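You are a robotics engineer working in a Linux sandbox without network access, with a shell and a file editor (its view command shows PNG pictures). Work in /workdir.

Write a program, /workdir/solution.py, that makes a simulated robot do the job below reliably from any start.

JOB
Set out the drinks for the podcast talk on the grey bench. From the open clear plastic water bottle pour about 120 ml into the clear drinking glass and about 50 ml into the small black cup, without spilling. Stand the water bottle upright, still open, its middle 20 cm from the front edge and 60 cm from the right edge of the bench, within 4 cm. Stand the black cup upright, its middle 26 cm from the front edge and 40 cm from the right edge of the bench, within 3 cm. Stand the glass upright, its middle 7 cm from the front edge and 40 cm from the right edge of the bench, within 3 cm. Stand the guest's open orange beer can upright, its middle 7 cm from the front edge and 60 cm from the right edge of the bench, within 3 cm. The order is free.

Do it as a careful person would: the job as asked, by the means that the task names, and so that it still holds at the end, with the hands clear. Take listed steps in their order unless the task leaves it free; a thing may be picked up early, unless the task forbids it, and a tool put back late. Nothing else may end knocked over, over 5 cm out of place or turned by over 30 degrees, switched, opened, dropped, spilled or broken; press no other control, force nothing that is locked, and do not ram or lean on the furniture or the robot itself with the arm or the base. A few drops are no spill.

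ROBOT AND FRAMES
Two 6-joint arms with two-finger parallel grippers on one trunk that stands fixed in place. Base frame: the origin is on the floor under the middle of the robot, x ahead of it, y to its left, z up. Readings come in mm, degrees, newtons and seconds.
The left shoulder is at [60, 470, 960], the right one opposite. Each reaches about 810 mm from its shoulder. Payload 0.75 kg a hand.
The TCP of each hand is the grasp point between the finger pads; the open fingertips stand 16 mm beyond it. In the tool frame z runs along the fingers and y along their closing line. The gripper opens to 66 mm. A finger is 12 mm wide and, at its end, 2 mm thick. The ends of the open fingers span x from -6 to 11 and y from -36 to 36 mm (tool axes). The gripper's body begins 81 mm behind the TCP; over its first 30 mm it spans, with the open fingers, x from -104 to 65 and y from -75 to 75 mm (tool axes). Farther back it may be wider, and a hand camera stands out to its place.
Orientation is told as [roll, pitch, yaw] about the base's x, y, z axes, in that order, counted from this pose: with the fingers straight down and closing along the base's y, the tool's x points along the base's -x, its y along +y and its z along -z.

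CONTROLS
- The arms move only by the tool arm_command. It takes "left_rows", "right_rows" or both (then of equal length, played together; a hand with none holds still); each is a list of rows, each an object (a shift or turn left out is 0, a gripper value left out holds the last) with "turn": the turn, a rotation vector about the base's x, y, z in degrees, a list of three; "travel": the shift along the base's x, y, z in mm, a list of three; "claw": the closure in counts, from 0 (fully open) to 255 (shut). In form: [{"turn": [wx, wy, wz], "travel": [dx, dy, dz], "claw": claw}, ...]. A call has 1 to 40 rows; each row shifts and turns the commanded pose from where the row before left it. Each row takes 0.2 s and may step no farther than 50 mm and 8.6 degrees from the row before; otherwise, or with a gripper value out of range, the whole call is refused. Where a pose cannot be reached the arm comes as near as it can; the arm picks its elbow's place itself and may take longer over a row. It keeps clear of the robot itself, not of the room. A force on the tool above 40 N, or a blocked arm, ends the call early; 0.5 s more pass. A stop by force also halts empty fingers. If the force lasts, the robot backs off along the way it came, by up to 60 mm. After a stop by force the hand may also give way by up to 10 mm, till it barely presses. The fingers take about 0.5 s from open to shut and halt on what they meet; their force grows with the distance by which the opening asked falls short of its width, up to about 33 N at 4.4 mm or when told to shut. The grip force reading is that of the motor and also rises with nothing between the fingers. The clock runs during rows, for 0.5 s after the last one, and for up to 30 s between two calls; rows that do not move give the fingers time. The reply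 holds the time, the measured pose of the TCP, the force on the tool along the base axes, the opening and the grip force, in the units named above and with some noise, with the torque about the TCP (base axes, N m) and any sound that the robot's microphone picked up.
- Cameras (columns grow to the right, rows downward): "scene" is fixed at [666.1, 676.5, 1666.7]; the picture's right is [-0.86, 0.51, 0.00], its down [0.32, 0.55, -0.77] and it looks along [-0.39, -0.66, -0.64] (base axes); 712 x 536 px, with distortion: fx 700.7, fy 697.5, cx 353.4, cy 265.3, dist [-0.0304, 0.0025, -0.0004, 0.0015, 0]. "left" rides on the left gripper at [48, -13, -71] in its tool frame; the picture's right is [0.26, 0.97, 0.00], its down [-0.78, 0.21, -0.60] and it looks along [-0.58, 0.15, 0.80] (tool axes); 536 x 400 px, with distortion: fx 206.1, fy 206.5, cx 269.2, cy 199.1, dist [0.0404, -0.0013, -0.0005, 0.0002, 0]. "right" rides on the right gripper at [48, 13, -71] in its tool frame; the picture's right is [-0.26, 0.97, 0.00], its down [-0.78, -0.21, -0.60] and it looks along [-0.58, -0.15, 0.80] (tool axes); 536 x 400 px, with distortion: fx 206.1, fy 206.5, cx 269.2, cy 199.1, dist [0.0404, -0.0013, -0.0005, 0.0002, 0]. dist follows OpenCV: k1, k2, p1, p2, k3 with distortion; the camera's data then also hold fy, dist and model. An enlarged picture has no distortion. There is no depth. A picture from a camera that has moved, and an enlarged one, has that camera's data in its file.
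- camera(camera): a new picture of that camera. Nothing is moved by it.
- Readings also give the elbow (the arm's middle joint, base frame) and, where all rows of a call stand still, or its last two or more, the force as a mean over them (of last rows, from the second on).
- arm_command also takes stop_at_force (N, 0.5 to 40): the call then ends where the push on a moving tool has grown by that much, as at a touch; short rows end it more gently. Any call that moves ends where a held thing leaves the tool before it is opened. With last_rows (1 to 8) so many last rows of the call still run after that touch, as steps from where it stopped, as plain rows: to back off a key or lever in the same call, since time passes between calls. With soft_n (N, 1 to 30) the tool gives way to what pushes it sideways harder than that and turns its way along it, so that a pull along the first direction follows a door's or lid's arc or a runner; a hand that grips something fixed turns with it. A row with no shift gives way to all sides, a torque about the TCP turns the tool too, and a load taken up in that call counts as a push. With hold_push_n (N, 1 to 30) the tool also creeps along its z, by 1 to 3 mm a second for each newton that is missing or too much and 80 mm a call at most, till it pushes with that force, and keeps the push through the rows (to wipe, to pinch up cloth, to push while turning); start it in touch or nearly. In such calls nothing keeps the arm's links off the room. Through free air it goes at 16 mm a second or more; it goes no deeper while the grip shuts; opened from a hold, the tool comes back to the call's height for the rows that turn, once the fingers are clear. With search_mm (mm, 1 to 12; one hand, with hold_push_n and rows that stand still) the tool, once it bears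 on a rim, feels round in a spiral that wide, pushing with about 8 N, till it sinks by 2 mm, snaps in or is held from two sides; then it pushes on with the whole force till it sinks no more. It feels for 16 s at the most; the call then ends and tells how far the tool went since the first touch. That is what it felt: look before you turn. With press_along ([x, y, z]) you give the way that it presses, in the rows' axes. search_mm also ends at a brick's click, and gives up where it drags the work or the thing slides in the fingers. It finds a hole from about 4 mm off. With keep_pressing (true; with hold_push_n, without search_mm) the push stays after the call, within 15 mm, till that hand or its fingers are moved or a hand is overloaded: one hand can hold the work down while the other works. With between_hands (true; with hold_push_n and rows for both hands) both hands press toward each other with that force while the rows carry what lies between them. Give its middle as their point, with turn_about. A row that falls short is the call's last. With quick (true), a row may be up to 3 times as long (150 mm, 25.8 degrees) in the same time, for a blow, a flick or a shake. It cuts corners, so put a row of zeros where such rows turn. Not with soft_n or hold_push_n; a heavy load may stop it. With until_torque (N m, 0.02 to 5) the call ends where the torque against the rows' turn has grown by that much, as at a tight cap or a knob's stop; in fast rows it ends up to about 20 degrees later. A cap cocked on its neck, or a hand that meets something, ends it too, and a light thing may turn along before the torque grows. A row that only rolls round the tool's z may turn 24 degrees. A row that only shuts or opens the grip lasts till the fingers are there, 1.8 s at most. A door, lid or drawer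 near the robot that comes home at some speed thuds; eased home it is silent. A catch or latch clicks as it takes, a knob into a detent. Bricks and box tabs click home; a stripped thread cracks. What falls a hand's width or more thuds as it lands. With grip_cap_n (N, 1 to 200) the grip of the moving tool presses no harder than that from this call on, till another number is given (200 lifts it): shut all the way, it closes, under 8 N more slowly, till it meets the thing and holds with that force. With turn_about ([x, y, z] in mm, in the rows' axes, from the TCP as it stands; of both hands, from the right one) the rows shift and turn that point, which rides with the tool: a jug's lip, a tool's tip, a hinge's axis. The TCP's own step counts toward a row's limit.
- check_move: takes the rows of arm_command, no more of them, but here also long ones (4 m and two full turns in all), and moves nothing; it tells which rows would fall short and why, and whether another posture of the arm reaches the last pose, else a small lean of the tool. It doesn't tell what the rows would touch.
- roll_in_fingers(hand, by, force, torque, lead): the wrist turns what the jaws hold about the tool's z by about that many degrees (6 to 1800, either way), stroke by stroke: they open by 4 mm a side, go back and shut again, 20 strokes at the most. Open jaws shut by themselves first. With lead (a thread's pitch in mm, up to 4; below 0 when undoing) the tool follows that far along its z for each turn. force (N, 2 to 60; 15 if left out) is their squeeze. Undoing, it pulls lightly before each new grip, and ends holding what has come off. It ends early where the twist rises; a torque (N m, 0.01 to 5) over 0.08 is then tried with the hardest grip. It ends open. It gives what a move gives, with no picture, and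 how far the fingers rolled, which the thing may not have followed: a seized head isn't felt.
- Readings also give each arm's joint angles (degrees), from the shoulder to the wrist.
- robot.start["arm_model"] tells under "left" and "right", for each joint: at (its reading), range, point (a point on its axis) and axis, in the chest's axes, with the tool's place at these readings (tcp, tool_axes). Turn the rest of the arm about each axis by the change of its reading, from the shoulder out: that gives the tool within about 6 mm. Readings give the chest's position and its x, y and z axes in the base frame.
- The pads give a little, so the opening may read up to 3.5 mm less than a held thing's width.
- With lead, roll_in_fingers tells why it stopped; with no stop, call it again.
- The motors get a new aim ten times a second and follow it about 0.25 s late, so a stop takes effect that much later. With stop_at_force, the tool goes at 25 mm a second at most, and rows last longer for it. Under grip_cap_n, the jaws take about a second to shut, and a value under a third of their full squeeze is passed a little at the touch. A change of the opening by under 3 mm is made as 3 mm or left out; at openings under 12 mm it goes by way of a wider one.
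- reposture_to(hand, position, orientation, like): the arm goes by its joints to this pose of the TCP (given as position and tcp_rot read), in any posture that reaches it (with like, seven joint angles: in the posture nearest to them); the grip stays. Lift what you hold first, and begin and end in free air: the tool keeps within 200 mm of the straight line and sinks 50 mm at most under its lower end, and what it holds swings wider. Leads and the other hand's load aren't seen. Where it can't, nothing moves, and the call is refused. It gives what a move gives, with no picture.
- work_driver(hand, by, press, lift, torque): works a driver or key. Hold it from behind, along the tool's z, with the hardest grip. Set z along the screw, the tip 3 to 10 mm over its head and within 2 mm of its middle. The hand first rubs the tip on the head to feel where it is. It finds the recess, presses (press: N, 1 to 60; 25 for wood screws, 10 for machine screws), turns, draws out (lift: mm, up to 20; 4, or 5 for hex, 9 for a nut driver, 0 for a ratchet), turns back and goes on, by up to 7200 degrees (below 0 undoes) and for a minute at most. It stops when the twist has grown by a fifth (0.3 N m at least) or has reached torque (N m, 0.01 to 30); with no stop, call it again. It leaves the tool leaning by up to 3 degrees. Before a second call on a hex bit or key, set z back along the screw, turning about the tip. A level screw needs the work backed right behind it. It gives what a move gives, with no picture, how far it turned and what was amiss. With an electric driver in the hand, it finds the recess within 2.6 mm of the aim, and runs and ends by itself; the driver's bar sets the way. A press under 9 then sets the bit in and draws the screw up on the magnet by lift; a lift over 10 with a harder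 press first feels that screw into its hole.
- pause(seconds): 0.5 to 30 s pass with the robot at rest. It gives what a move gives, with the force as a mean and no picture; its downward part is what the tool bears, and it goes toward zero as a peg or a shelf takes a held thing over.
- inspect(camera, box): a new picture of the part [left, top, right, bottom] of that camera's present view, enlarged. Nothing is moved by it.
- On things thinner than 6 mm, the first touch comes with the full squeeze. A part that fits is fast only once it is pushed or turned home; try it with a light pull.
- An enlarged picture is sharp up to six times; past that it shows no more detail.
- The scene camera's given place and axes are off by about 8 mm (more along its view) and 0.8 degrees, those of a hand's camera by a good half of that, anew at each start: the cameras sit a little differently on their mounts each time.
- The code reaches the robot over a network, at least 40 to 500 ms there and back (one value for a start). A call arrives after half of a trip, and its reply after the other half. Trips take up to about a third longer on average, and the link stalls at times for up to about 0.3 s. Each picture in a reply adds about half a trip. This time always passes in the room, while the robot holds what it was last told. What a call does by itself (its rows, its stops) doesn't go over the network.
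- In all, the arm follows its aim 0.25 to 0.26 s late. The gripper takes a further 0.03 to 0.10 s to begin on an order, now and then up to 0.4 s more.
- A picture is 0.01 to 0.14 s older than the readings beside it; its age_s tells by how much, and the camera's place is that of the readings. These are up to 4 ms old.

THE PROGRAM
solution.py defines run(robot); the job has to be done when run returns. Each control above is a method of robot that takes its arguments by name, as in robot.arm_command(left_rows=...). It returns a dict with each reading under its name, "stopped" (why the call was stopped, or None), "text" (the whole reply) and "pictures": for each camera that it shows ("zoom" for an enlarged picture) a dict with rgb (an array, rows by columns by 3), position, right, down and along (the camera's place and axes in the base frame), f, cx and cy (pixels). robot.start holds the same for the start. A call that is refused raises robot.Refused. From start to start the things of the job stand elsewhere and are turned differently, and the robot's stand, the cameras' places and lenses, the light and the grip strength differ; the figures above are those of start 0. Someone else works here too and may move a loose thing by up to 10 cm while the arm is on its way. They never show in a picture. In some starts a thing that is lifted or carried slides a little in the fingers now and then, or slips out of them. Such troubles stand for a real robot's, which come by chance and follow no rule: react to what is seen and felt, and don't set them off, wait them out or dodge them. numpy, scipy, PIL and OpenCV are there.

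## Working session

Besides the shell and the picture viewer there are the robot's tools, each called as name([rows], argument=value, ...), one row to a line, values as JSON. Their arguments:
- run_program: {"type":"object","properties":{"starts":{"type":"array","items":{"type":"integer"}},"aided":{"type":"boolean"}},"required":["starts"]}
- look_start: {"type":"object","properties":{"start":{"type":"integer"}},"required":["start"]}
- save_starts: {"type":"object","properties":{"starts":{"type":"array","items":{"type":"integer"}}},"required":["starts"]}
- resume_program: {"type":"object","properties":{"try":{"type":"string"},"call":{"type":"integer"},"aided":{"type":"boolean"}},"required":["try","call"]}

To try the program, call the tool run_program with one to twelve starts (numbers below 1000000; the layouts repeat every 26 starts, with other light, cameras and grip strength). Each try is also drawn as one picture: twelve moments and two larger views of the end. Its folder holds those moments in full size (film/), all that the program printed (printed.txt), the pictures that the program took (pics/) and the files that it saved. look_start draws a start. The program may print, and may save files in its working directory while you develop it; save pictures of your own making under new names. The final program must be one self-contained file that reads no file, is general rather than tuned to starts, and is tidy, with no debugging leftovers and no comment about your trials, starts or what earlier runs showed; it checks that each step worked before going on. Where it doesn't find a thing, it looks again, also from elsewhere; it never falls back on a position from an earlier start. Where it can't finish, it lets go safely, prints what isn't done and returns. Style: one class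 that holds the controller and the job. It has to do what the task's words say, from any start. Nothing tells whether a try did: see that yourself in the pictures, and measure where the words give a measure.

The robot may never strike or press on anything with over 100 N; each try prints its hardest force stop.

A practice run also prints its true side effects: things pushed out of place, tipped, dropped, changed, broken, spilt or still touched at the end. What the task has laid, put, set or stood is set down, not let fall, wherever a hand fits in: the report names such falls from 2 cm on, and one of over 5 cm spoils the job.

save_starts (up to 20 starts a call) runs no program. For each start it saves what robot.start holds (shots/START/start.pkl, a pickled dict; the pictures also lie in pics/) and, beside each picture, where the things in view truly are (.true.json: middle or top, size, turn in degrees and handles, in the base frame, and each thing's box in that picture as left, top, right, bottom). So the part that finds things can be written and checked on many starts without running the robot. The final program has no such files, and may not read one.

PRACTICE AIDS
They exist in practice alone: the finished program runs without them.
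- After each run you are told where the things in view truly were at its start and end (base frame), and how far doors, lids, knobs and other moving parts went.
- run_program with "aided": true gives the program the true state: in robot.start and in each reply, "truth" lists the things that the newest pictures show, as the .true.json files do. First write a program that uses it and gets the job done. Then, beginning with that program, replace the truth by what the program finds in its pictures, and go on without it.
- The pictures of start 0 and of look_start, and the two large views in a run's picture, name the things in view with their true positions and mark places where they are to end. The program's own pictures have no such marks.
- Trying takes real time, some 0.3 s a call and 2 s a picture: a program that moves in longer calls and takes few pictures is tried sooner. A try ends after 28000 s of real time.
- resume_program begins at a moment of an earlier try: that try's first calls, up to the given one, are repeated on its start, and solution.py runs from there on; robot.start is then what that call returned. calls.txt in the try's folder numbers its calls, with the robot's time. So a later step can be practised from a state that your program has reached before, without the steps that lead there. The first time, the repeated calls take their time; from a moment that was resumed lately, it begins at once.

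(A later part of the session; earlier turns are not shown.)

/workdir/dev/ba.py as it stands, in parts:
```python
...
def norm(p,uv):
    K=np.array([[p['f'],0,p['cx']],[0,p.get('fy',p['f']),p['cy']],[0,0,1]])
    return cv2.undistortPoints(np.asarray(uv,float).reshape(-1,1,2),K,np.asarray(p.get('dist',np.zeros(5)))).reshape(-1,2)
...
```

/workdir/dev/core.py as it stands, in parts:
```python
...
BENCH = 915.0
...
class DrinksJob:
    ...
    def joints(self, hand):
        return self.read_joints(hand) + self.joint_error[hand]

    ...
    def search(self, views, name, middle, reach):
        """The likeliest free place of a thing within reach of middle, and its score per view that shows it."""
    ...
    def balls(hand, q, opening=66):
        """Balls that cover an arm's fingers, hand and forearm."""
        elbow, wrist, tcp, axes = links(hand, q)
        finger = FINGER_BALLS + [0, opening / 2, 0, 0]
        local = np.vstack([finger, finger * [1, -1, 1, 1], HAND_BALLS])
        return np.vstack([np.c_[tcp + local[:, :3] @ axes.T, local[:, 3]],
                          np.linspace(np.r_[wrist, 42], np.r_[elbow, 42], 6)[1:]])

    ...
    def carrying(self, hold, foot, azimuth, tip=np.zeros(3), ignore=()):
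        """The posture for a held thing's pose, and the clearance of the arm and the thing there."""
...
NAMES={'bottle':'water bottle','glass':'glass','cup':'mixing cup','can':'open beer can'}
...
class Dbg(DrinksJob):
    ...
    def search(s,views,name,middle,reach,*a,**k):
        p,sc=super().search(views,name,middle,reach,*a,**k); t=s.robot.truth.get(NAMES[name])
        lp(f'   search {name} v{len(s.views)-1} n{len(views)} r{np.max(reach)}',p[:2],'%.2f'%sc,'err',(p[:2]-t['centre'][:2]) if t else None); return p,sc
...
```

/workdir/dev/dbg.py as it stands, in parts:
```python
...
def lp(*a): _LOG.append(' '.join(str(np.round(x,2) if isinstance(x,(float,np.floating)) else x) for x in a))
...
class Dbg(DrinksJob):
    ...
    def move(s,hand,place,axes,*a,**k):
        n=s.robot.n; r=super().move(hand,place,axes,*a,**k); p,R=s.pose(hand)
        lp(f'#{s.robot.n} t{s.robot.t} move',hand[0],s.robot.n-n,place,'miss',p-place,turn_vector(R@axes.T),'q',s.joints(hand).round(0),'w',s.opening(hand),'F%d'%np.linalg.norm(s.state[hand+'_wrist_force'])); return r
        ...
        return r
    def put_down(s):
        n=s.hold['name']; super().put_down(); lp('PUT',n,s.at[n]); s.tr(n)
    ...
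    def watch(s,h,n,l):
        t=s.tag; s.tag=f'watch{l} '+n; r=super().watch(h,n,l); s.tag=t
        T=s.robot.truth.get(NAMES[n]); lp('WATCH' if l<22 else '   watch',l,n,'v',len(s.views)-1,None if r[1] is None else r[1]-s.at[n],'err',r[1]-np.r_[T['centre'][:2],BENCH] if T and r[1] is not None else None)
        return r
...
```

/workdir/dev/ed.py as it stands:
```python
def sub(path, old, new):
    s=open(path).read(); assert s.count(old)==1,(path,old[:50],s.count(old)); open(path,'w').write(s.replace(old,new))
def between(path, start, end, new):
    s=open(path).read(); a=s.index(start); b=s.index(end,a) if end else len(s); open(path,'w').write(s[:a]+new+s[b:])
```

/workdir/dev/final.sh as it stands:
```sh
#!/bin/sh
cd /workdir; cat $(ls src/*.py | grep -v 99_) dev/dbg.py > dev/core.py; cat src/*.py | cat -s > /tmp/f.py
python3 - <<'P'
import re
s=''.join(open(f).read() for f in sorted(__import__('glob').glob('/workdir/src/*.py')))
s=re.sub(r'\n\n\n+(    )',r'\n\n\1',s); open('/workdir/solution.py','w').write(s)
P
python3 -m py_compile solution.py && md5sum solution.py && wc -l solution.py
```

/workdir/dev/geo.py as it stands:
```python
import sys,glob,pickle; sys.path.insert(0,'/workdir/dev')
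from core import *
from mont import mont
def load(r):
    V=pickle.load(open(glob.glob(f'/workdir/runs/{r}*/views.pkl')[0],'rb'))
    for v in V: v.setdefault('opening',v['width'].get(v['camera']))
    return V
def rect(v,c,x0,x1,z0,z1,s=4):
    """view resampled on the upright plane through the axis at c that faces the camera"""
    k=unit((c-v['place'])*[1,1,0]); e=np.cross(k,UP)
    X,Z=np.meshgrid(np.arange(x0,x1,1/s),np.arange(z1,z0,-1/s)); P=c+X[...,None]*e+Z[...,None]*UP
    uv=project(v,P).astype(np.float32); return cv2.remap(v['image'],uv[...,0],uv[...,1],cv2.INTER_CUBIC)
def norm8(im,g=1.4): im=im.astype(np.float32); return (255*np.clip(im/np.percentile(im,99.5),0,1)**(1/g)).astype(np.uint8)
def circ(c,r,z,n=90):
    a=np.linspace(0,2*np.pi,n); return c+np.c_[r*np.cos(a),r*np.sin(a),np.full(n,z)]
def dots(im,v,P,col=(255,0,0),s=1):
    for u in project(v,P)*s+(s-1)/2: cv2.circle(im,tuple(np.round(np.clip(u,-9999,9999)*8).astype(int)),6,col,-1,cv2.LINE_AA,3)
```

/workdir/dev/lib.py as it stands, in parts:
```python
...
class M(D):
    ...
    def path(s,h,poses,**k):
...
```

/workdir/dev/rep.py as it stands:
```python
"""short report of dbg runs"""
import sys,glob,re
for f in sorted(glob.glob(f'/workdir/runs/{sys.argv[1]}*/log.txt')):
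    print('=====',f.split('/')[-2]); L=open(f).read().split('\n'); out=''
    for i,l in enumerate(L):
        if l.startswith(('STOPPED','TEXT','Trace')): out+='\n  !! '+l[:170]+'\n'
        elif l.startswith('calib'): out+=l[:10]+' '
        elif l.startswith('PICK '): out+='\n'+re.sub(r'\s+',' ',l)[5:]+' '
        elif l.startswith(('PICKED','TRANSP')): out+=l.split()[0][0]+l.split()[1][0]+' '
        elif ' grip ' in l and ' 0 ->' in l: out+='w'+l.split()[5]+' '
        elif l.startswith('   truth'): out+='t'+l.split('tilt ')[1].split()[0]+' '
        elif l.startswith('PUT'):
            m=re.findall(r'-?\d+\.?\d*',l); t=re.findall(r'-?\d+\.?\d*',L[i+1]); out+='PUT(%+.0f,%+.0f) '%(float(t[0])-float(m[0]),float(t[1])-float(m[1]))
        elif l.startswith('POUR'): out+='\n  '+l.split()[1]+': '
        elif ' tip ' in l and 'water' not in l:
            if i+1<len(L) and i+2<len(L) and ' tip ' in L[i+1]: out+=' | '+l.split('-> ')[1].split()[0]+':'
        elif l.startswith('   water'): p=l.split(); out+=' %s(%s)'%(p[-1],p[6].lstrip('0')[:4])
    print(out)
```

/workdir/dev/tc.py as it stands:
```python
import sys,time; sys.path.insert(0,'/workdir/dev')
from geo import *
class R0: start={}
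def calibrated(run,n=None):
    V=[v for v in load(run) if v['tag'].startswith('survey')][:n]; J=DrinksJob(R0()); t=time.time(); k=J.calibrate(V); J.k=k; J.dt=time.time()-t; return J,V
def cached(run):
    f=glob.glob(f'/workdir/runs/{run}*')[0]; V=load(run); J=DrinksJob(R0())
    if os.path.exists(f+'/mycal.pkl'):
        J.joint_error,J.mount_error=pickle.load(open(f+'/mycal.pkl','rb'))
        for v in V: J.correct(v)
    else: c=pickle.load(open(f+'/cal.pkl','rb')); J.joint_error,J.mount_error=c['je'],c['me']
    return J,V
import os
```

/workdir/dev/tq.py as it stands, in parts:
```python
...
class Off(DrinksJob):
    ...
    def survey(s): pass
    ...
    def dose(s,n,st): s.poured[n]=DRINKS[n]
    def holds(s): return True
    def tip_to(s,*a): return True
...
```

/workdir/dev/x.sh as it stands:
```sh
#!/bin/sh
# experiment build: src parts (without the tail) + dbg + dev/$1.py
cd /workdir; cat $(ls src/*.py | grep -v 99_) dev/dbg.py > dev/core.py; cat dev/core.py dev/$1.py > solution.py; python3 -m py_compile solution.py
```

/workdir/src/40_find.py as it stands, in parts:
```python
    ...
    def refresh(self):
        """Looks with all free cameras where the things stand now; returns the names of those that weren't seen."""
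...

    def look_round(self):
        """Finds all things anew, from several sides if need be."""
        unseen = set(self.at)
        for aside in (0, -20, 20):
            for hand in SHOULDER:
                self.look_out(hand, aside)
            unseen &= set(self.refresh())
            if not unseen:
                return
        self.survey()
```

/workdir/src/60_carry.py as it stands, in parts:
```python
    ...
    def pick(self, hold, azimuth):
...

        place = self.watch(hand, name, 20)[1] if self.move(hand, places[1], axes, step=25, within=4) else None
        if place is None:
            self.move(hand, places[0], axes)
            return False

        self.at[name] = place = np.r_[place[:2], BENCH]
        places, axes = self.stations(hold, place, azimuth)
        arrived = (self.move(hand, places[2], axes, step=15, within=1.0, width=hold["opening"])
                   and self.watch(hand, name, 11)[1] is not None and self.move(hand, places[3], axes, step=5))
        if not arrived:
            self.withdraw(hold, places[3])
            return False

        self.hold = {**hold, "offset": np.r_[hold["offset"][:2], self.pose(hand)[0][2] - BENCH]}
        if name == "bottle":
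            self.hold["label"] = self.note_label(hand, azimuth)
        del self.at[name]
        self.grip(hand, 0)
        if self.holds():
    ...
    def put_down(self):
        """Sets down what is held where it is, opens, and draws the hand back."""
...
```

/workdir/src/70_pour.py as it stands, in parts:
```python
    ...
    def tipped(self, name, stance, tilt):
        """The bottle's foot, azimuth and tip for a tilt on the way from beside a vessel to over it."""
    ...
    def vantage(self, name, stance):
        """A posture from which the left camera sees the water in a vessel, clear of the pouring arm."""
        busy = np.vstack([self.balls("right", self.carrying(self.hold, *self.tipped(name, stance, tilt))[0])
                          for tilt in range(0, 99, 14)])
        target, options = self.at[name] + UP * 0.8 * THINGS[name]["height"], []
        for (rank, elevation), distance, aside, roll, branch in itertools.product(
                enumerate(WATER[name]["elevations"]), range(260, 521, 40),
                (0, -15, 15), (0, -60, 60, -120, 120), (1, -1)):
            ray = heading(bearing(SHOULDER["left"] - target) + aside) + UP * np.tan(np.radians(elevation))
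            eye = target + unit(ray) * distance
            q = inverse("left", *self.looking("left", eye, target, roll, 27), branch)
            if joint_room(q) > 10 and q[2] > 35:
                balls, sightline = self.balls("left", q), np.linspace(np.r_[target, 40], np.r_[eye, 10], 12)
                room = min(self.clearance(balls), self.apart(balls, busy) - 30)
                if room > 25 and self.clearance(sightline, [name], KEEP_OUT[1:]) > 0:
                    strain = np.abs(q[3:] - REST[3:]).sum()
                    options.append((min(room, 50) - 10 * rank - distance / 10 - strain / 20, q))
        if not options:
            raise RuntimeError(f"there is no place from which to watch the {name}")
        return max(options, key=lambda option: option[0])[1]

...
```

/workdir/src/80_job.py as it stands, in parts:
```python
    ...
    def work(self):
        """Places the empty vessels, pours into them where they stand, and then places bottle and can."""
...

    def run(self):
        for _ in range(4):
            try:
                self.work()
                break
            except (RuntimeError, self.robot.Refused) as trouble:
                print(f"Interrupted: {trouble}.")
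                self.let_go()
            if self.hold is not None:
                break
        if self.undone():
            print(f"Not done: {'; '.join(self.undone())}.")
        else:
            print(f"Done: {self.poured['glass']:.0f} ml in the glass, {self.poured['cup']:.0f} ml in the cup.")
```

```bash
cd /workdir; grep -h ROUTE runs/048*/log.txt | sort | uniq -c; python3 dev/rep.py 048 | grep -v "^  [gc]" | cut -c1-160; cat > dev/tg.py <<'P'
"""at-grasp views: score at true place, best elsewhere"""
import sys; sys.path.insert(0,'/workdir/dev')
from tc import *
import glob
for f in sorted(glob.glob('/workdir/runs/%s*'%sys.argv[1])):
    run=f.split('/')[-1]; J,V=cached(run); print(run)
    for k,v in enumerate(V):
        if v['tag'].startswith('atgrasp') and v['camera']=='left':
            W=V[k:k+3]; tn=v['tag'].split()[1]; out='%d %s %s'%(k,tn,v['hand'][0])
            for use in ([w for w in W if w['camera']!=v['hand']],W):
                out+='\n     '
                for n,p in v['at'].items():
                    if n==tn: continue
                    J.at={**v['at'],tn:v['target']}; T=np.r_[W[2]['truth'][NAMES[n]]['centre'][:2],BENCH]
                    a,s=J.search(use,n,p,8); b,s2=J.search(use,n,p,130)
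                    J.at['x']=T; c,s3=J.search(use,n,p,130)
                    out+=' | %s mv%d %.2f wide %.2f e%d false %.2f'%(n,np.linalg.norm(T-p),s,s2,np.linalg.norm(b-T),s3)
            print(out,flush=True)
P
python3 dev/tg.py 048
```

```text
      3 ROUTE {'lean': -4.0} False
      1 ROUTE {'lean': -4.0} True
===== 048_start1001
calib 1079 
cup [ 0. -30.4 42. ] dip 60.0 az 49.82 w5.6 PT t4 TT t4 PUT(-4,+1) t0 
glass [ 0. -37.4 84. ] dip 60.0 az 42.61 w5.6 PT t4 TT t4 PUT(+2,+0) t0 
bottle [ 3. 0. 90.] dip 10.0 az 25.91 w59.4 PT t1 TT t1 
can [ 0. 0. 85.] dip 45.0 az -39.72 w63.4 PT t1 TT t0 PUT(+1,-2) t0 
===== 048_start3001
calib 1461 
cup [ 0. -30.4 42. ] dip 60.0 az 49.8 w5.7 PT t1 TT t1 PUT(-3,-1) t0 
glass [ 0. -37.4 84. ] dip 60.0 az 40.86 w5.5 PT t4 TT t4 PUT(+4,+1) t0 
bottle [ 3. 0. 90.] dip 10.0 az 30.1 w59.0 PT t1 TT t1 
can [ 0. 0. 85.] dip 45.0 az -32.12 w63.6 PT t1 TT t2 PUT(-5,-4) t0 
===== 048_start3045
calib 1106 
cup [ 0. -30.4 42. ] dip 60.0 az 22.77 w5.2 PT t5 TT t4 PUT(-1,-1) t0 
glass [ 0. 37.4 84. ] dip 60.0 az 23.03 w4.7 PT t4 TT t4 PUT(+4,-0) t0 
bottle [ 3. 0. 90.] dip 10.0 az 21.08 w57.5 PT t1 TT t1 TT t1 PUT(-0,+1) t0 
bottle [ 3. 0. 90.] dip 10.0 az 25.6 w57.2 PT t0 TT t1 
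can [ 0. 0. 85.] dip 45.0 az -50.03 w62.9 PT t0 TT t1 PUT(+3,-2) t0 
===== 048_start3056
calib 1082 
cup [ 0. 30.4 42. ] dip 60.0 az 56.72 w4.8 PT t2 TT t3 PUT(+6,-0) t0 
glass [ 0. -37.4 84. ] dip 60.0 az 32.44 w5.4 PT t4 TT t4 PUT(+12,-6) t0 
bottle [ 3. 0. 90.] dip 10.0 az 28.14 w58.9 PT t0 TT t0 
can [ 0. 0. 85.] dip 45.0 az -61.19 w63.0 PT t1 TT t0 PUT(+7,-2) t0 
048_start1001
26 cup r
      | can mv2 0.89 wide 0.89 e2 false 0.36 | bottle mv5 0.63 wide 0.63 e6 false 0.10 | glass mv3 0.63 wide 0.63 e4 false 0.28
      | can mv2 0.89 wide 0.89 e2 false 0.36 | bottle mv5 0.63 wide 0.63 e6 false 0.10 | glass mv3 0.61 wide 0.61 e4 false 0.26
37 glass r
      | can mv2 0.91 wide 0.91 e2 false 0.40 | bottle mv3 0.63 wide 0.63 e6 false 0.09 | cup mv5 0.73 wide 0.73 e7 false 0.38
      | can mv2 0.91 wide 0.91 e2 false 0.40 | bottle mv3 0.52 wide 0.52 e4 false 0.09 | cup mv5 0.69 wide 0.69 e4 false 0.33
49 bottle r
      | can mv2 0.90 wide 0.90 e2 false 0.37 | cup mv7 0.32 wide 0.32 e7 false 0.27 | glass mv4 0.29 wide 0.29 e4 false 0.22
      | can mv2 0.90 wide 0.90 e2 false 0.37 | cup mv7 0.32 wide 0.32 e7 false 0.27 | glass mv4 0.29 wide 0.29 e4 false 0.22
112 can l
      | cup mv3 1.04 wide 1.04 e3 false 0.17 | glass mv3 0.70 wide 0.70 e3 false 0.31 | bottle mv2 0.58 wide 0.58 e2 false 0.10
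      | cup mv3 1.04 wide 1.04 e3 false 0.16 | glass mv3 0.67 wide 0.67 e3 false 0.31 | bottle mv2 0.58 wide 0.58 e2 false 0.10
048_start3001
26 cup r
      | can mv7 0.88 wide 0.88 e7 false 0.26 | bottle mv7 0.60 wide 0.60 e8 false 0.13 | glass mv5 0.40 wide 0.40 e8 false 0.22
      | can mv7 0.88 wide 0.88 e7 false 0.26 | bottle mv7 0.49 wide 0.49 e8 false 0.10 | glass mv5 0.35 wide 0.35 e7 false 0.18
37 glass r
      | can mv7 0.88 wide 0.88 e7 false 0.25 | bottle mv6 0.62 wide 0.62 e8 false 0.15 | cup mv6 0.56 wide 0.56 e6 false 0.34
      | can mv7 0.85 wide 0.85 e6 false 0.24 | bottle mv6 0.62 wide 0.62 e8 false 0.14 | cup mv6 0.60 wide 0.60 e6 false 0.29
49 bottle r
      | can mv7 0.88 wide 0.88 e7 false 0.25 | cup mv6 0.70 wide 0.70 e6 false 0.34 | glass mv6 0.30 wide 0.30 e3 false 0.20
      | can mv7 0.88 wide 0.88 e7 false 0.23 | cup mv6 0.70 wide 0.70 e6 false 0.33 | glass mv6 0.30 wide 0.30 e3 false 0.20
106 can l
      | cup mv6 0.86 wide 0.86 e6 false 0.26 | glass mv6 0.68 wide 0.68 e5 false 0.21 | bottle mv6 0.59 wide 0.59 e8 false 0.07
      | cup mv6 0.79 wide 0.79 e6 false 0.26 | glass mv6 0.68 wide 0.68 e5 false 0.21 | bottle mv6 0.58 wide 0.58 e8 false 0.07
048_start3045
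26 cup r
      | can mv1 0.93 wide 0.93 e1 false 0.10 | bottle mv1 0.62 wide 0.62 e1 false 0.16 | glass mv2 0.47 wide 0.47 e2 false 0.18
      | can mv1 0.93 wide 0.93 e1 false 0.10 | bottle mv1 0.62 wide 0.62 e1 false 0.16 | glass mv2 0.41 wide 0.41 e2 false 0.18
37 glass r
      | can mv2 0.95 wide 0.95 e2 false 0.10 | bottle mv2 0.47 wide 0.47 e1 false 0.16 | cup mv2 1.08 wide 1.08 e1 false 0.28
      | can mv2 0.95 wide 0.95 e2 false 0.10 | bottle mv2 0.50 wide 0.50 e1 false 0.15 | cup mv2 1.00 wide 1.00 e2 false 0.28
49 bottle r
      | can mv2 0.95 wide 0.95 e2 false 0.13 | cup mv2 0.63 wide 0.63 e2 false 0.00 | glass mv1 0.76 wide 0.76 e2 false 0.36
      | can mv2 0.95 wide 0.95 e2 false 0.13 | cup mv2 0.63 wide 0.63 e2 false 0.00 | glass mv1 0.76 wide 0.76 e2 false 0.36
65 bottle r
      | can mv1 0.87 wide 0.87 e2 false 0.11 | cup mv2 0.77 wide 0.77 e1 false 0.39 | glass mv2 0.84 wide 0.84 e2 false 0.36
      | can mv1 0.86 wide 0.86 e2 false 0.11 | cup mv2 0.77 wide 0.77 e1 false 0.39 | glass mv2 0.84 wide 0.84 e2 false 0.36
126 can l
      | cup mv1 1.08 wide 1.08 e1 false 0.29 | glass mv1 0.75 wide 0.75 e1 false 0.41 | bottle mv0 0.61 wide 0.61 e1 false 0.18
      | cup mv1 1.08 wide 1.08 e1 false 0.27 | glass mv1 0.68 wide 0.68 e1 false 0.41 | bottle mv0 0.45 wide 0.45 e1 false 0.10
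048_start3056
29 cup r
      | can mv6 0.72 wide 0.72 e5 false 0.27 | bottle mv3 0.55 wide 0.55 e2 false 0.09 | glass mv7 0.18 wide 0.20 e139 false 0.20
      | can mv6 0.72 wide 0.72 e5 false 0.27 | bottle mv3 0.55 wide 0.55 e2 false 0.09 | glass mv7 0.17 wide 0.20 e139 false 0.20
43 glass r
      | can mv6 0.71 wide 0.71 e6 false 0.27 | bottle mv7 0.55 wide 0.55 e2 false 0.21 | cup mv6 0.78 wide 0.78 e5 false 0.33
      | can mv6 0.71 wide 0.71 e6 false 0.27 | bottle mv7 0.50 wide 0.50 e2 false 0.21 | cup mv6 0.78 wide 0.78 e5 false 0.31
55 bottle r
      | can mv6 0.68 wide 0.68 e6 false 0.25 | cup mv6 0.37 wide 0.35 e20 false 0.30 | glass mv8 0.22 wide 0.19 e145 false 0.19
      | can mv6 0.68 wide 0.68 e6 false 0.25 | cup mv6 0.37 wide 0.35 e20 false 0.30 | glass mv8 0.22 wide 0.19 e145 false 0.19
114 can l
      | cup mv7 0.98 wide 0.98 e7 false 0.22 | glass mv5 0.58 wide 0.58 e8 false 0.19 | bottle mv6 0.56 wide 0.56 e7 false 0.12
      | cup mv7 0.71 wide 0.71 e7 false 0.19 | glass mv5 0.58 wide 0.58 e8 false 0.19 | bottle mv6 0.38 wide 0.38 e7 false 0.06
```

```bash
cd /workdir; cat > /tmp/e.py <<'P'
import sys; sys.path.insert(0,'/workdir/dev')
from ed import *
p='src/60_carry.py'
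sub(p,'''        arrived = (self.move(hand, places[2], axes, step=15, within=1.0, width=hold["opening"])
                   and self.watch(hand, name, 11)[1] is not None and self.move(hand, places[3], axes, step=5))
        if not arrived:
''','''        arrived = (self.move(hand, places[2], axes, step=15, within=1.0, width=hold["opening"])
                   and self.watch(hand, name, 11)[1] is not None and self.move(hand, places[3], axes, step=5))
        if not arrived or self.others_moved(name):
''')
p='src/40_find.py'
sub(p,'''    def look_round(self):
''','''    def others_moved(self, name):
        """Whether a look past the busy hand shows any other thing well away from its known place."""
        known = dict(self.at)
        self.refresh()
        seen, self.at = self.at, known
        return any(np.linalg.norm(seen[other] - known[other]) > 25 for other in known if other != name)

    def look_round(self):
''')
s=open('dev/dbg.py').read()
s=s.replace("    def put_down(s):","    def others_moved(s,n):\n        r=super().others_moved(n)\n        if r: lp('TEXT others moved',n)\n        return r\n    def put_down(s):")
open('dev/dbg.py','w').write(s)
P
python3 /tmp/e.py; sh dev/x.sh e18; grep -n "TRANSP\|   fit\|^PICK" runs/048_start3045/log.txt | cut -c1-140 | sed -n 7,18p
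```

```text
103:PICK bottle [ 3.  0. 90.] dip 10.0 az 21.08
118:PICKED True
120:   fit v 52 off [ -1.6   1.1 118.2] lean [0. 2. 0.] mid err [ 2.  -2.1  2. ] tilt 2.4 1
121:   fit v 53 off [ -1.2   0.8 117.7] lean [0.  1.9 0. ] mid err [ 0.1 -1.5  2.3] tilt 1.0 0
123:TRANSPORTED True [ 440.4 -399.9  915. ]
125:   fit v 54 off [ -1.7   1.2 118.1] lean [0.  1.9 0. ] mid err [-0.3 -1.9  2.7] tilt 0.1 1
126:   fit v 55 off [ -2.3   0.8 117.5] lean [0.  2.2 0. ] mid err [ 2.3 -0.6  1.6] tilt 0.6 0
128:TRANSPORTED True [ 490. -102.  915.]
144:PICK bottle [ 3.  0. 90.] dip 10.0 az 25.6
159:PICKED True
161:   fit v 68 off [ 1.3  0.  84.9] lean [0.  0.5 0. ] mid err [ 1.4 -0.9  4.1] tilt 1.0 0
162:   fit v 69 off [ 1.8 -0.4 83. ] lean [0.  1.3 0. ] mid err [-1.3 -2.9  4.5] tilt 1.4 0
```

```bash
cd /workdir; cat > /tmp/e.py <<'P'
import sys; sys.path.insert(0,'/workdir/dev')
from ed import *
p='src/70_pour.py'
sub(p,'''        busy = np.vstack([self.balls("right", self.carrying(self.hold, *self.tipped(name, stance, tilt))[0])
                          for tilt in range(0, 99, 14)])
''','''        pouring = [self.carrying(self.hold, *self.tipped(name, stance, tilt))[0] for tilt in range(0, 99, 14)]
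        busy = np.vstack([self.balls("right", q) for q in [self.joints("right"), *pouring] if q is not None])
''')
p='src/80_job.py'
sub(p,'''    def run(self):
        for _ in range(4):
            try:
                self.work()
                break
            except (RuntimeError, self.robot.Refused) as trouble:
''','''    def run(self):
        """Does the job. Whatever interrupts it, the hands are freed and it is taken up again from a new survey."""
        for _ in range(4):
            try:
                self.work()
                break
            except Exception as trouble:
''')
P
python3 /tmp/e.py; cat src/30_calib.py; sh dev/x.sh e18; (PUSH=1 SEED=5 python3 dev/tq.py 'range(26,36)' > /tmp/a0 & python3 dev/tq.py 'range(0,10)' > /tmp/a1; wait); cut -c1-230 /tmp/a0 /tmp/a1
```

```text
    # -------------------------------------------------------- self-calibration

    def landmarks(self, view):
        """Keypoint rays and descriptors, and the end rays of straight edges, in the camera's axes."""
        grey, mask = self.brightness(view).astype(np.uint8), self.unhidden(view, 9)
        own = dict(view, axes=np.eye(3))
        points, descriptors = cv2.SIFT_create(900, contrastThreshold=0.018).detectAndCompute(grey, mask)
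        descriptors = np.sqrt(descriptors / descriptors.sum(1, keepdims=True))
        ends = cv2.createLineSegmentDetector(cv2.LSD_REFINE_STD, 0.8, 0.7, 1.5).detect(grey)[0]
        ends = ends.reshape(-1, 2, 2) + 0.125
        length = np.linalg.norm(ends[:, 0] - ends[:, 1], axis=1)
        inner = np.clip(ends[:, :1] + np.array([[0.15], [0.5], [0.85]]) * (ends[:, 1:] - ends[:, :1]),
                        0, np.array(grey.shape[::-1]) - 1).astype(int)
        ends = ends[(length > 22) & mask[inner[..., 1], inner[..., 0]].all(1)]
        return sight(own, [np.subtract(p.pt, 0.25) for p in points]), descriptors, sight(own, ends)

    @staticmethod
    def pair_up(views, marks, gate):
        """Keypoints that look alike in two views and whose rays meet within gate degrees."""
        pairs = []
        for i, j in itertools.combinations(range(len(views)), 2):
            base = views[j]["place"] - views[i]["place"]
            one, two = marks[i][0] @ views[i]["axes"].T, marks[j][0] @ views[j]["axes"].T
            off = np.cross(unit(base), one) @ two.T
            ahead = (one @ unit(base))[:, None] - two @ unit(base)
            parallax = one @ two.T
            slack = np.radians(gate)
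            possible = (np.abs(off) < slack) & (ahead > -slack) & (parallax > 0.35)
            likeness = np.where(possible, marks[i][1] @ marks[j][1].T, 0)
            second, first = np.sort(np.c_[likeness, np.zeros(len(one))], 1)[:, -2:].T
            best = likeness.argmax(1)
            sure = ((first > 0.88) & (1 - first < 0.6 * (1 - np.maximum(second, 0.8)))
                    & (likeness.argmax(0)[best] == np.arange(len(one))))
            pairs += [(i, j, *marks[i][0][k], *marks[j][0][best[k]]) for k in np.flatnonzero(sure)]
        pairs = np.array(pairs).reshape(-1, 8)
        return pairs[:, 0].astype(int), pairs[:, 1].astype(int), pairs[:, 2:5], pairs[:, 5:]

    @staticmethod
    def fingertips(hand, views):
        """Rays, in the camera's axes, to the corners of the two open fingertips."""
        views = [view for view in views if view["camera"] == hand]
        backlit = np.percentile([view["image"].mean(2) for view in views], 80, 0).astype(np.float32)
        in_tool = dict(views[0], place=CAMERA_PLACE[hand], axes=CAMERA_AXES[hand])
        across, along = np.meshgrid(*[np.arange(-18, 18, 0.125)] * 2)
        corners = []
        for tip in FINGERTIPS:
            ray = unit(tip - CAMERA_PLACE[hand])
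            sideways = unit(np.cross(ray, [1.0, 0, 0]))
            pixels = project(in_tool, tip + across[..., None] * sideways + along[..., None] * np.cross(sideways, ray))
            patch = cv2.remap(backlit, pixels.astype(np.float32), None, cv2.INTER_CUBIC)
            dark = (patch < np.percentile(patch, [4, 70]).mean()).astype(np.uint8)
            _, parts, sizes, _ = cv2.connectedComponentsWithStats(dark)
            jut = np.where(parts == 1 + sizes[1:, cv2.CC_STAT_AREA].argmax(), along - np.sign(tip[1]) * across, -np.inf)
            corners.append(pixels.reshape(-1, 2)[jut.argmax()])
        return sight(dict(in_tool, axes=np.eye(3)), corners)

    def calibrate(self, views):
        """Finds the joints' zero errors and the cameras' mount errors from a set of views.

        The rays to one spot have to meet, most straight edges of the room run along the base's
        axes, and the fingertips are where the hand has them. Returns how many keypoint pairs agree.
        """
        marks = [self.landmarks(view) for view in views]
        owner = np.concatenate([np.full(len(mark[2]), k) for k, mark in enumerate(marks)])
        ends = np.concatenate([mark[2] for mark in marks])
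        sheets, middles = np.cross(ends[:, 0], ends[:, 1]), unit(ends.sum(1))
        sharpness = np.array([view["focal"][0] for view in views]).clip(None, 400) / 206
        tips = {hand: self.fingertips(hand, views) for hand in SHOULDER}
        hand_spread = [0.8, 0.25, 0.35, 2.5, 2.5, 2.5, 4, 4, 4, 0.4, 0.4, 0.4]
        spread = np.array(hand_spread * 2 + [8, 8, 8, 0.8, 0.8, 0.8])

        def adopt(errors):
            for hand, part in (("left", errors[:12]), ("right", errors[12:24])):
                self.joint_error[hand], self.mount_error[hand] = part[:6], part[6:]
            self.mount_error["scene"] = errors[24:]
            for view in views:
                self.correct(view)
            return np.array([view["place"] for view in views]), np.array([view["axes"] for view in views])

        def misfit(errors, first, second, one, two):
            places, axes = adopt(errors)
            one, two = np.einsum("nij,nj->ni", axes[first], one), np.einsum("nij,nj->ni", axes[second], two)
            base = unit(places[second] - places[first])
            lever = np.hypot(np.linalg.norm(np.cross(base, one), axis=1) / sharpness[second],
                             np.linalg.norm(np.cross(base, two), axis=1) / sharpness[first])
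            apart = np.einsum("ni,ni->n", np.cross(base, one), two) / (lever + 0.05)
            across = np.sqrt(np.maximum(1 - np.einsum("nij,nj->ni", axes[owner], middles) ** 2, 0.02))
            skew = np.einsum("nij,nj->ni", axes[owner], sheets) / across * sharpness[owner, None] / 1.5
            astray = []
            for hand in SHOULDER:
                view = next(view for view in views if view["camera"] == hand)
                tcp, tool = forward(hand, view["joints"] + self.joint_error[hand])
                astray += [*(unit(tcp + FINGERTIPS @ tool.T - view["place"]) @ view["axes"] - tips[hand]).ravel()]
            return np.degrees(np.r_[apart, skew[np.arange(len(skew)), np.abs(skew).argmin(1)], astray])

        errors = np.zeros(len(spread))
        adopt(errors)
        for gate, scales in ((7.0, (3.0, 2.0, 1.2, 0.8, 0.5, 0.3)), (1.0, (0.3, 0.2, 0.15)), (0.5, (0.12,) * 4)):
            pairs = self.pair_up(views, marks, gate)
            for scale in scales:
                residual = misfit(errors, *pairs)
                slope = np.array([misfit(errors + step, *pairs) - residual for step in np.diag(spread / 1000)]).T * 1000
                scale = np.repeat([scale, min(scale, 0.07 + scale / 5), 0.06], [len(pairs[0]), len(owner), 12])
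                shift = np.zeros(len(spread))
                for _ in range(8):
                    weight = 1.5 / scale ** 2 / (1 + ((residual + slope @ shift) / scale) ** 2 / 2) ** 2
                    weight[-12:] = scale[-12:] ** -2
                    shift = -np.linalg.solve((slope.T * weight) @ slope + np.eye(len(spread)),
                                             (slope.T * weight) @ residual + errors / spread)
                errors = errors + shift * spread
            adopt(errors)
        return int((np.abs(misfit(errors, *pairs)[:len(pairs[0])]) < 0.2).sum())
Traceback (most recent call last):
  File "/workdir/dev/tq.py", line 51, in <module>
    try: J.work()
         ~~~~~~^^
  File "/workdir/dev/core.py", line 1254, in work
    self.serve()
    ~~~~~~~~~~^^
  File "/workdir/dev/core.py", line 1238, in serve
    if not self.pour(name):
           ~~~~~~~~~^^^^^^
  File "/workdir/dev/core.py", line 1206, in pour
    self.travel("left", self.vantage(name, stance))
                        ~~~~~~~~~~~~^^^^^^^^^^^^^^
  File "/workdir/dev/tq.py", line 28, in vantage
    q=super().vantage(n,st); p,R=forward('left',q); eye=p+R@CAMERA_PLACE['left']-s.at[n]-UP*.8*THINGS[n]['height']
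  File "/workdir/dev/core.py", line 1093, in vantage
    busy = np.vstack([self.balls("right", q) for q in [self.joints("right"), *pouring] if q is not None])
                                                       ~~~~~~~~~~~^^^^^^^^^
  File "/workdir/dev/core.py", line 221, in joints
    return self.read_joints(hand) + self.joint_error[hand]
           ~~~~~~~~~~~~~~~~^^^^^^
  File "/workdir/dev/core.py", line 215, in read_joints
    angles = np.delete(self.state[hand + "_joint angles"], 2) * JOINT_SIGN[hand]
                       ~~~~~~~~~~^^^^^^^^^^^^^^^^^^^^^^^^
KeyError: 'right_joint angles'
Traceback (most recent call last):
  File "/workdir/dev/tq.py", line 51, in <module>
    try: J.work()
         ~~~~~~^^
  File "/workdir/dev/core.py", line 1254, in work
    self.serve()
    ~~~~~~~~~~^^
  File "/workdir/dev/core.py", line 1238, in serve
    if not self.pour(name):
           ~~~~~~~~~^^^^^^
  File "/workdir/dev/core.py", line 1206, in pour
    self.travel("left", self.vantage(name, stance))
                        ~~~~~~~~~~~~^^^^^^^^^^^^^^
  File "/workdir/dev/tq.py", line 28, in vantage
    q=super().vantage(n,st); p,R=forward('left',q); eye=p+R@CAMERA_PLACE['left']-s.at[n]-UP*.8*THINGS[n]['height']
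  File "/workdir/dev/core.py", line 1093, in vantage
    busy = np.vstack([self.balls("right", q) for q in [self.joints("right"), *pouring] if q is not None])
                                                       ~~~~~~~~~~~^^^^^^^^^
  File "/workdir/dev/core.py", line 221, in joints
    return self.read_joints(hand) + self.joint_error[hand]
           ~~~~~~~~~~~~~~~~^^^^^^
  File "/workdir/dev/core.py", line 215, in read_joints
    angles = np.delete(self.state[hand + "_joint angles"], 2) * JOINT_SIGN[hand]
                       ~~~~~~~~~~^^^^^^^^^^^^^^^^^^^^^^^^
KeyError: 'right_joint angles'
```

```bash
cd /workdir; sed -i "s/    def holds(s): return True/    def holds(s): return True\n    def joints(s,h): return s.carrying(s.hold,s.f+UP*LIFT,s.a)[0]/" dev/tq.py; (PUSH=1 SEED=5 python3 dev/tq.py 'range(26,36)' > /tmp/a0 & python3 dev/tq.py 'range(0,10)' > /tmp/a1; wait); cut -c1-250 /tmp/a0 /tmp/a1; sh dev/final.sh; awk 'length>120' solution.py | wc -l; python3 -m pyflakes solution.py 2>&1 | head
```

```text
26 [ 290. -600.] push cup| gla r d60 s-1 0 q67 >0 q67 | cup r d60 s+1 0 q85 >0 q73 | bot r d10 s+0 -15 q72 >-42 q72 | bot r d10 s+0 -15 q88 [g 35/70 v259/20] [c -10/70 v259/42] >-15 q81 | can l d45 s+0 0 q115 >0 q90  7s
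27 [ 240. -650.] push glass| gla r d60 s-1 0 q90 >0 q90 | cup r d60 s+1 -10 q97 >0 q97 | bot r d10 s+0 -25 q107 [g 30/70 v259/20] [c -15/70 v259/42] >-15 q100 | can l d45 s+0 0 q131 >0 q84  8s
28 [ 240. -650.] push can| gla r d60 s-1 0 q89 >0 q89 | cup r d60 s+1 0 q99 >0 q90 | bot r d3 s+0 -15 q81 >-15 q81 | bot r d10 s+0 -15 q106 [g 30/70 v259/20] [c -10/70 v259/42] >-15 q97 | can l d45 s+0 0 q109 >0 q84  8s
29 [ 290. -700.] push glass| cup r d60 s+1 -10 q93 >40 q89 | gla r d60 s-1 0 q98 >0 q98 | bot r d10 s+0 -15 q88 [g 30/70 v259/20] [c 20/75 v379/42] >-15 q94 | can l d45 s+0 0 q105 >0 q62  8s
30 [ 240. -650.] push cup| cup r d60 s+1 0 q126 >[150 490]0 q106 | gla r d60 s-1 0 q77 >0 q77 | cup r d60 s+1 -50 q90 >0 q90 | bot r d10 s+0 -15 q100 [g 30/70 v259/20] [c 15/75 v259/42] >-15 q98 | can l d45 s+0 0 q125 >0 q84  9s
31 [ 340. -650.] push can| cup r d60 s-1 0 q99 >0 q71 | gla r d60 s-1 0 q75 >0 q75 | bot r d10 s+0 -15 q45 >-60 q45 | bot r d10 s+0 -15 q92 [g 35/70 v259/20] [c 25/75 v339/42] >-15 q81 | can l d45 s+0 0 q115 >0 q69  7s
32 [ 390. -700.] push cup| gla r d50 s-1 0 q54 >0 q54 | cup r d60 s+1 0 q85 >0 q59 | bot r d10 s+0 -15 q70 >[240 580]-32 q70 | bot r d10 s+0 -15 q82 [g 35/70 v259/20] [c 30/75 v459/39] >-15 q36 | can l d35 s+0 0 q70 >0 q53  7s
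33 [ 390. -700.] push glass| gla r d60 s-1 0 q59 >0 q59 | cup r d60 s-1 0 q82 >0 q59 | bot r d10 s+0 -15 q56 >-52 q56 | bot r d10 s+0 -15 q89 [g 35/70 v259/20] [c 30/75 v459/39] >-15 q35 | can l d35 s+0 10 q92 >0 q53  7s
34 [ 290. -600.] push glass| cup r d60 s-1 0 q118 >0 q79 | gla r d60 s-1 0 q87 >0 q87 | bot r d10 s+0 25 q62 >51 q62 | bot r d10 s+0 -15 q89 [g 35/70 v259/20] [c -10/70 v299/42] >-15 q80 | can l d45 s+0 0 q97 >0 q90  8s
35 [ 240. -650.] push can| cup r d60 s-1 0 q119 >30 q88 | gla r d60 s-1 0 q105 >0 q105 | bot r d10 s+0 -25 q99 [g 30/70 v259/20] [c -15/70 v259/42] >-15 q98 | can l d45 s+0 0 q135 >0 q84  7s
0 [ 290. -600.] | cup r d60 s-1 0 q82 >0 q79 | gla r d60 s+1 0 q65 >0 q65 | bot r d10 s+0 -15 q55 >-55 q55 | bot r d10 s+0 -15 q91 [g 35/70 v259/20] [c -10/70 v259/42] >-15 q82 | can l d45 s+0 0 q134 >0 q90  7s
1 [ 290. -700.] | gla r d60 s-1 0 q63 >0 q63 | cup r d60 s+1 0 q116 >0 q89 | bot r d10 s+0 -15 q88 [g 30/70 v259/20] [c 20/75 v379/42] >-15 q94 | can l d45 s+0 0 q102 >0 q62  7s
2 [ 240. -700.] | gla r d60 s-1 0 q90 >0 q90 | cup r d60 s+1 -10 q126 >0 q101 | bot r d10 s+0 -15 q109 [g 25/70 v259/20] [c 30/70 v339/42] >-15 q105 | can l d45 s+0 0 q84 >0 q70  8s
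3 [ 290. -700.] | cup r d60 s+1 0 q105 >0 q90 | gla r d60 s-1 0 q59 >0 q59 | bot r d10 s+0 -15 q84 [g 30/70 v259/20] [c 20/75 v419/42] >-15 q95 | can l d45 s+0 0 q84 >0 q62  6s
4 [ 290. -600.] | cup r d60 s-1 0 q105 >[150 490]0 q89 | gla r d60 s-1 0 q57 >0 q57 | cup r d60 s+1 -50 q66 >0 q66 | bot l d10 s+0 15 q67 >46 q67 | bot r d10 s+0 -15 q89 [g 35/70 v259/20] [c -10/70 v259/42] >-15 q82 | can l d45 s+0 0 q122 >0 q90  9s
5 [ 290. -600.] | cup r d60 s-1 0 q104 >[150 490]0 q89 | gla r d60 s-1 0 q63 >0 q63 | cup r d60 s+1 -40 q74 >0 q74 | bot r d10 s+0 -25 q87 [g 35/70 v259/20] [c -10/70 v259/42] >-15 q82 | can l d45 s+0 0 q131 >0 q90  10s
6 [ 240. -650.] | gla r d60 s-1 0 q78 >0 q78 | cup r d60 s-1 40 q102 >0 q97 | bot r d10 s+0 -15 q91 [g 30/70 v259/20] [c 15/75 v259/42] >-15 q97 | can l d45 s+0 0 q117 >0 q84  7s
7 [ 340. -650.] | cup r d60 s-1 0 q107 >[150 490]0 q87 | gla r d60 s-1 0 q62 >0 q62 | cup r d60 s+1 -10 q84 >0 q71 | bot r d10 s+0 -15 q73 >-41 q73 | bot r d10 s+0 -15 q90 [g 35/70 v259/20] [c -10/70 v339/42] >-15 q82 | can l d45 s+0 0 q122 >0 q69  9
8 [ 290. -600.] | cup r d60 s-1 0 q104 >20 q72 | gla r d60 s-1 0 q95 >0 q95 | bot r d3 s+0 15 q79 >-15 q79 | bot r d10 s+0 -15 q92 [g 35/70 v259/20] [c -10/70 v259/42] >-15 q84 | can l d45 s+0 0 q117 >0 q90  8s
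9 [ 390. -700.] | cup r d60 s-1 0 q94 >[150 490]0 q83 | gla r d60 s-1 0 q52 >0 q52 | cup r d60 s+1 -30 q74 >0 q59 | bot r d10 s+0 -15 q86 [g 35/70 v259/20] [c 35/75 v419/39] >-15 q37 | can l d35 s+0 20 q100 >0 q53  9s
2812ffd2f7bf6785761e3499ca91da17  solution.py
1292 solution.py
0
python3.13: No module named pyflakes
```

run_program(starts=[5001,5008,5018,5022])

```text
start 5001: the program ran to its end; ended at 549 s after 308 calls; force stops 0; side effects: none; picture: runs/049_start5001/film.png
truly, at the start (base frame, mm): water bottle middle [612.0, -137.0, 1021.0], turned 57.0 degrees; glass middle [634.0, -268.0, 961.0], turned -17.0 degrees; mixing cup middle [510.0, -250.0, 940.0], turned -112.0 degrees; open beer can middle [469.0, 116.0, 972.0], turned -70.0 degrees
truly, at the end (base frame, mm): water bottle middle [592.0, -104.0, 1021.0], turned 57.0 degrees; glass middle [467.0, -307.0, 961.0], turned -6.0 degrees; mixing cup middle [651.0, -300.0, 940.0], turned -107.0 degrees; open beer can middle [463.0, -106.0, 972.0], turned -103.0 degrees
truly, parts that move: towel warmer door turns from 0 (shut) to 88 (open) degrees: -0 at the start, -0 to -0 on the way, -0 at the end; UV steriliser door turns from 0 (shut) to 88 (open) degrees: -0 at the start, -0 to -0 on the way, -0 at the end; hair dryer switch slides from 0 (shut) to 12 (open) mm: 0 at the start, 0 to 0 on the way, 0 at the end; green spray bottle trigger turns from 0 (shut) to 20 (open) degrees: -0 at the start, -0 to -0 on the way, -0 at the end; stock cabinet top drawer slides from 0 (shut) to 430 (open) mm: 0 at the start, 0 to 0 on the way, 0 at the end; UV steriliser power key slides from 0 (shut) to 2 (open) mm: -0 at the start, -0 to -0 on the way, -0 at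 the end; stock cabinet second drawer slides from 0 (shut) to 430 (open) mm: 0 at the start, 0 to 0 on the way, 0 at the end; towel warmer power key slides from 0 (shut) to 2 (open) mm: -0 at the start, -0 to -0 on the way, -0 at the end
Done: 119 ml in the glass, 47 ml in the cup.

start 5008: the program ran to its end; ended at 554 s after 314 calls; force stops 0; side effects: none; picture: runs/049_start5008/film.png
truly, at the start (base frame, mm): water bottle middle [470.0, -68.0, 1021.0], turned 26.0 degrees; glass middle [425.0, -218.0, 961.0], turned 97.0 degrees; mixing cup middle [302.0, -139.0, 940.0], turned 29.0 degrees; open beer can middle [306.0, 174.0, 972.0], turned 1.0 degrees; green spray bottle trigger middle [628.0, 474.0, 1105.0], turned to -0.0 degrees (shut 0.0, open 20.0); green spray bottle middle [598.0, 463.0, 1032.0], turned -160.0 degrees; face towel middle [471.0, -476.0, 918.0], its own corners [[316.0, -317.0, 918.0], [313.0, -620.0, 921.0], [617.0, -628.0, 918.0], [619.0, -326.0, 918.0]], 100% lying open; foam windscreen middle [600.0, 745.0, 1126.0], turned -90.0 degrees; hair dryer middle [617.0, 268.0, 942.0], turned -90.0 degrees; cutting comb middle [615.0, 600.0, 917.0], turned 0.0 degrees; desk microphone middle [600.0, 745.0, 1022.0], turned -90.0 degrees; neck brush middle [700.0, 525.0, 980.0], turned -90.0 degrees; hair dryer switch middle [612.0, 227.0, 968.0], slid to 0.0 (shut 0.0, open 12.0); towel warmer door middle [691.0, -445.0, 1062.0], turned to -0.0 degrees (shut 0.0, open 88.0)
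truly, at the end (base frame, mm): water bottle middle [439.0, -55.0, 1021.0], turned 27.0 degrees; glass middle [313.0, -254.0, 961.0], turned 111.0 degrees; mixing cup middle [499.0, -255.0, 940.0], turned 9.0 degrees; open beer can middle [313.0, -58.0, 972.0], turned -13.0 degrees; lid middle [500.0, 80.0, 921.0], turned -90.0 degrees; face towel middle [471.0, -476.0, 918.0], its own corners [[316.0, -317.0, 918.0], [313.0, -620.0, 921.0], [617.0, -628.0, 918.0], [619.0, -326.0, 918.0]], 100% lying open; hair dryer middle [617.0, 268.0, 942.0], turned -90.0 degrees
truly, parts that move: green spray bottle trigger turns from 0 (shut) to 20 (open) degrees: -0 at the start, -0 to -0 on the way, -0 at the end; hair dryer switch slides from 0 (shut) to 12 (open) mm: 0 at the start, 0 to 0 on the way, 0 at the end; towel warmer door turns from 0 (shut) to 88 (open) degrees: -0 at the start, -0 to -0 on the way, -0 at the end; stock cabinet top drawer slides from 0 (shut) to 430 (open) mm: 0 at the start, 0 to 0 on the way, 0 at the end; towel warmer power key slides from 0 (shut) to 2 (open) mm: -0 at the start, -0 to -0 on the way, -0 at the end; UV steriliser power key slides from 0 (shut) to 2 (open) mm: -0 at the start, -0 to -0 on the way, -0 at the end; UV steriliser door turns from 0 (shut) to 88 (open) degrees: -0 at the start, -0 to -0 on the way, -0 at the end; stock cabinet second drawer slides from 0 (shut) to 430 (open) mm: 0 at the start, 0 to 0 on the way, 0 at the end
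Done: 122 ml in the glass, 48 ml in the cup.

start 5018: the program ran to its end; ended at 591 s after 320 calls; force stops 0; side effects: none; picture: runs/049_start5018/film.png
truly, at the start (base frame, mm): water bottle middle [572.0, 53.0, 1021.0], turned 87.0 degrees; glass middle [508.0, -100.0, 961.0], turned 32.0 degrees; mixing cup middle [386.0, -22.0, 940.0], turned -100.0 degrees; open beer can middle [335.0, 279.0, 972.0], turned -174.0 degrees; face towel middle [521.0, -426.0, 918.0], its own corners [[366.0, -267.0, 918.0], [363.0, -570.0, 921.0], [667.0, -578.0, 918.0], [669.0, -276.0, 918.0]], 100% lying open; green spray bottle trigger middle [678.0, 524.0, 1105.0], turned to -0.0 degrees (shut 0.0, open 20.0); green spray bottle middle [647.0, 513.0, 1032.0], turned -160.0 degrees; hair dryer middle [667.0, 318.0, 942.0], turned -90.0 degrees
truly, at the end (base frame, mm): water bottle middle [489.0, 1.0, 1021.0], turned 48.0 degrees; glass middle [361.0, -203.0, 961.0], turned 40.0 degrees; mixing cup middle [545.0, -196.0, 940.0], turned -117.0 degrees; open beer can middle [360.0, -5.0, 972.0], turned 163.0 degrees; lid middle [550.0, 130.0, 921.0], turned -90.0 degrees; face towel middle [521.0, -426.0, 918.0], its own corners [[366.0, -267.0, 918.0], [363.0, -570.0, 921.0], [667.0, -578.0, 918.0], [669.0, -276.0, 918.0]], 100% lying open
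truly, parts that move: green spray bottle trigger turns from 0 (shut) to 20 (open) degrees: -0 at the start, -0 to -0 on the way, -0 at the end; towel warmer door turns from 0 (shut) to 88 (open) degrees: -0 at the start, -0 to -0 on the way, -0 at the end; stock cabinet top drawer slides from 0 (shut) to 430 (open) mm: 0 at the start, 0 to 0 on the way, 0 at the end; UV steriliser power key slides from 0 (shut) to 2 (open) mm: -0 at the start, -0 to -0 on the way, -0 at the end; UV steriliser door turns from 0 (shut) to 88 (open) degrees: -0 at the start, -0 to -0 on the way, -0 at the end; towel warmer power key slides from 0 (shut) to 2 (open) mm: -0 at the start, -0 to -0 on the way, -0 at the end; hair dryer switch slides from 0 (shut) to 12 (open) mm: 0 at the start, 0 to 0 on the way, 0 at the end; stock cabinet second drawer slides from 0 (shut) to 430 (open) mm: 0 at the start, 0 to 0 on the way, 0 at the end
Done: 118 ml in the glass, 49 ml in the cup.

start 5022: the program ran to its end; ended at 608 s after 344 calls; force stops 0; side effects: none; picture: runs/049_start5022/film.png
truly, at the start (base frame, mm): water bottle middle [622.0, 48.0, 1021.0], turned -151.0 degrees; glass middle [569.0, -159.0, 961.0], turned 9.0 degrees; mixing cup middle [402.0, -166.0, 940.0], turned 85.0 degrees; open beer can middle [408.0, 256.0, 972.0], turned 44.0 degrees; face towel middle [521.0, -426.0, 918.0], its own corners [[366.0, -267.0, 918.0], [363.0, -570.0, 921.0], [667.0, -578.0, 918.0], [669.0, -276.0, 918.0]], 100% lying open; green spray bottle trigger middle [678.0, 524.0, 1105.0], turned to -0.0 degrees (shut 0.0, open 20.0); green spray bottle middle [647.0, 513.0, 1032.0], turned -160.0 degrees; hair dryer middle [667.0, 318.0, 942.0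], turned -90.0 degrees
truly, at the end (base frame, mm): water bottle middle [487.0, 0.0, 1021.0], turned -137.0 degrees; glass middle [357.0, -196.0, 961.0], turned 21.0 degrees; mixing cup middle [546.0, -196.0, 940.0], turned 139.0 degrees; open beer can middle [366.0, -4.0, 972.0], turned 20.0 degrees; lid middle [550.0, 130.0, 921.0], turned -90.0 degrees; face towel middle [521.0, -426.0, 918.0], its own corners [[366.0, -267.0, 918.0], [363.0, -570.0, 921.0], [667.0, -578.0, 918.0], [669.0, -276.0, 918.0]], 100% lying open
truly, parts that move: green spray bottle trigger turns from 0 (shut) to 20 (open) degrees: -0 at the start, -0 to -0 on the way, -0 at the end; towel warmer door turns from 0 (shut) to 88 (open) degrees: -0 at the start, -0 to -0 on the way, -0 at the end; stock cabinet top drawer slides from 0 (shut) to 430 (open) mm: 0 at the start, 0 to 0 on the way, 0 at the end; UV steriliser power key slides from 0 (shut) to 2 (open) mm: -0 at the start, -0 to -0 on the way, -0 at the end; UV steriliser door turns from 0 (shut) to 88 (open) degrees: -0 at the start, -0 to -0 on the way, -0 at the end; towel warmer power key slides from 0 (shut) to 2 (open) mm: -0 at the start, -0 to -0 on the way, -0 at the end; hair dryer switch slides from 0 (shut) to 12 (open) mm: 0 at the start, 0 to 0 on the way, 0 at the end; stock cabinet second drawer slides from 0 (shut) to 430 (open) mm: 0 at the start, 0 to 0 on the way, 0 at the end
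Done: 118 ml in the glass, 48 ml in the cup.
```

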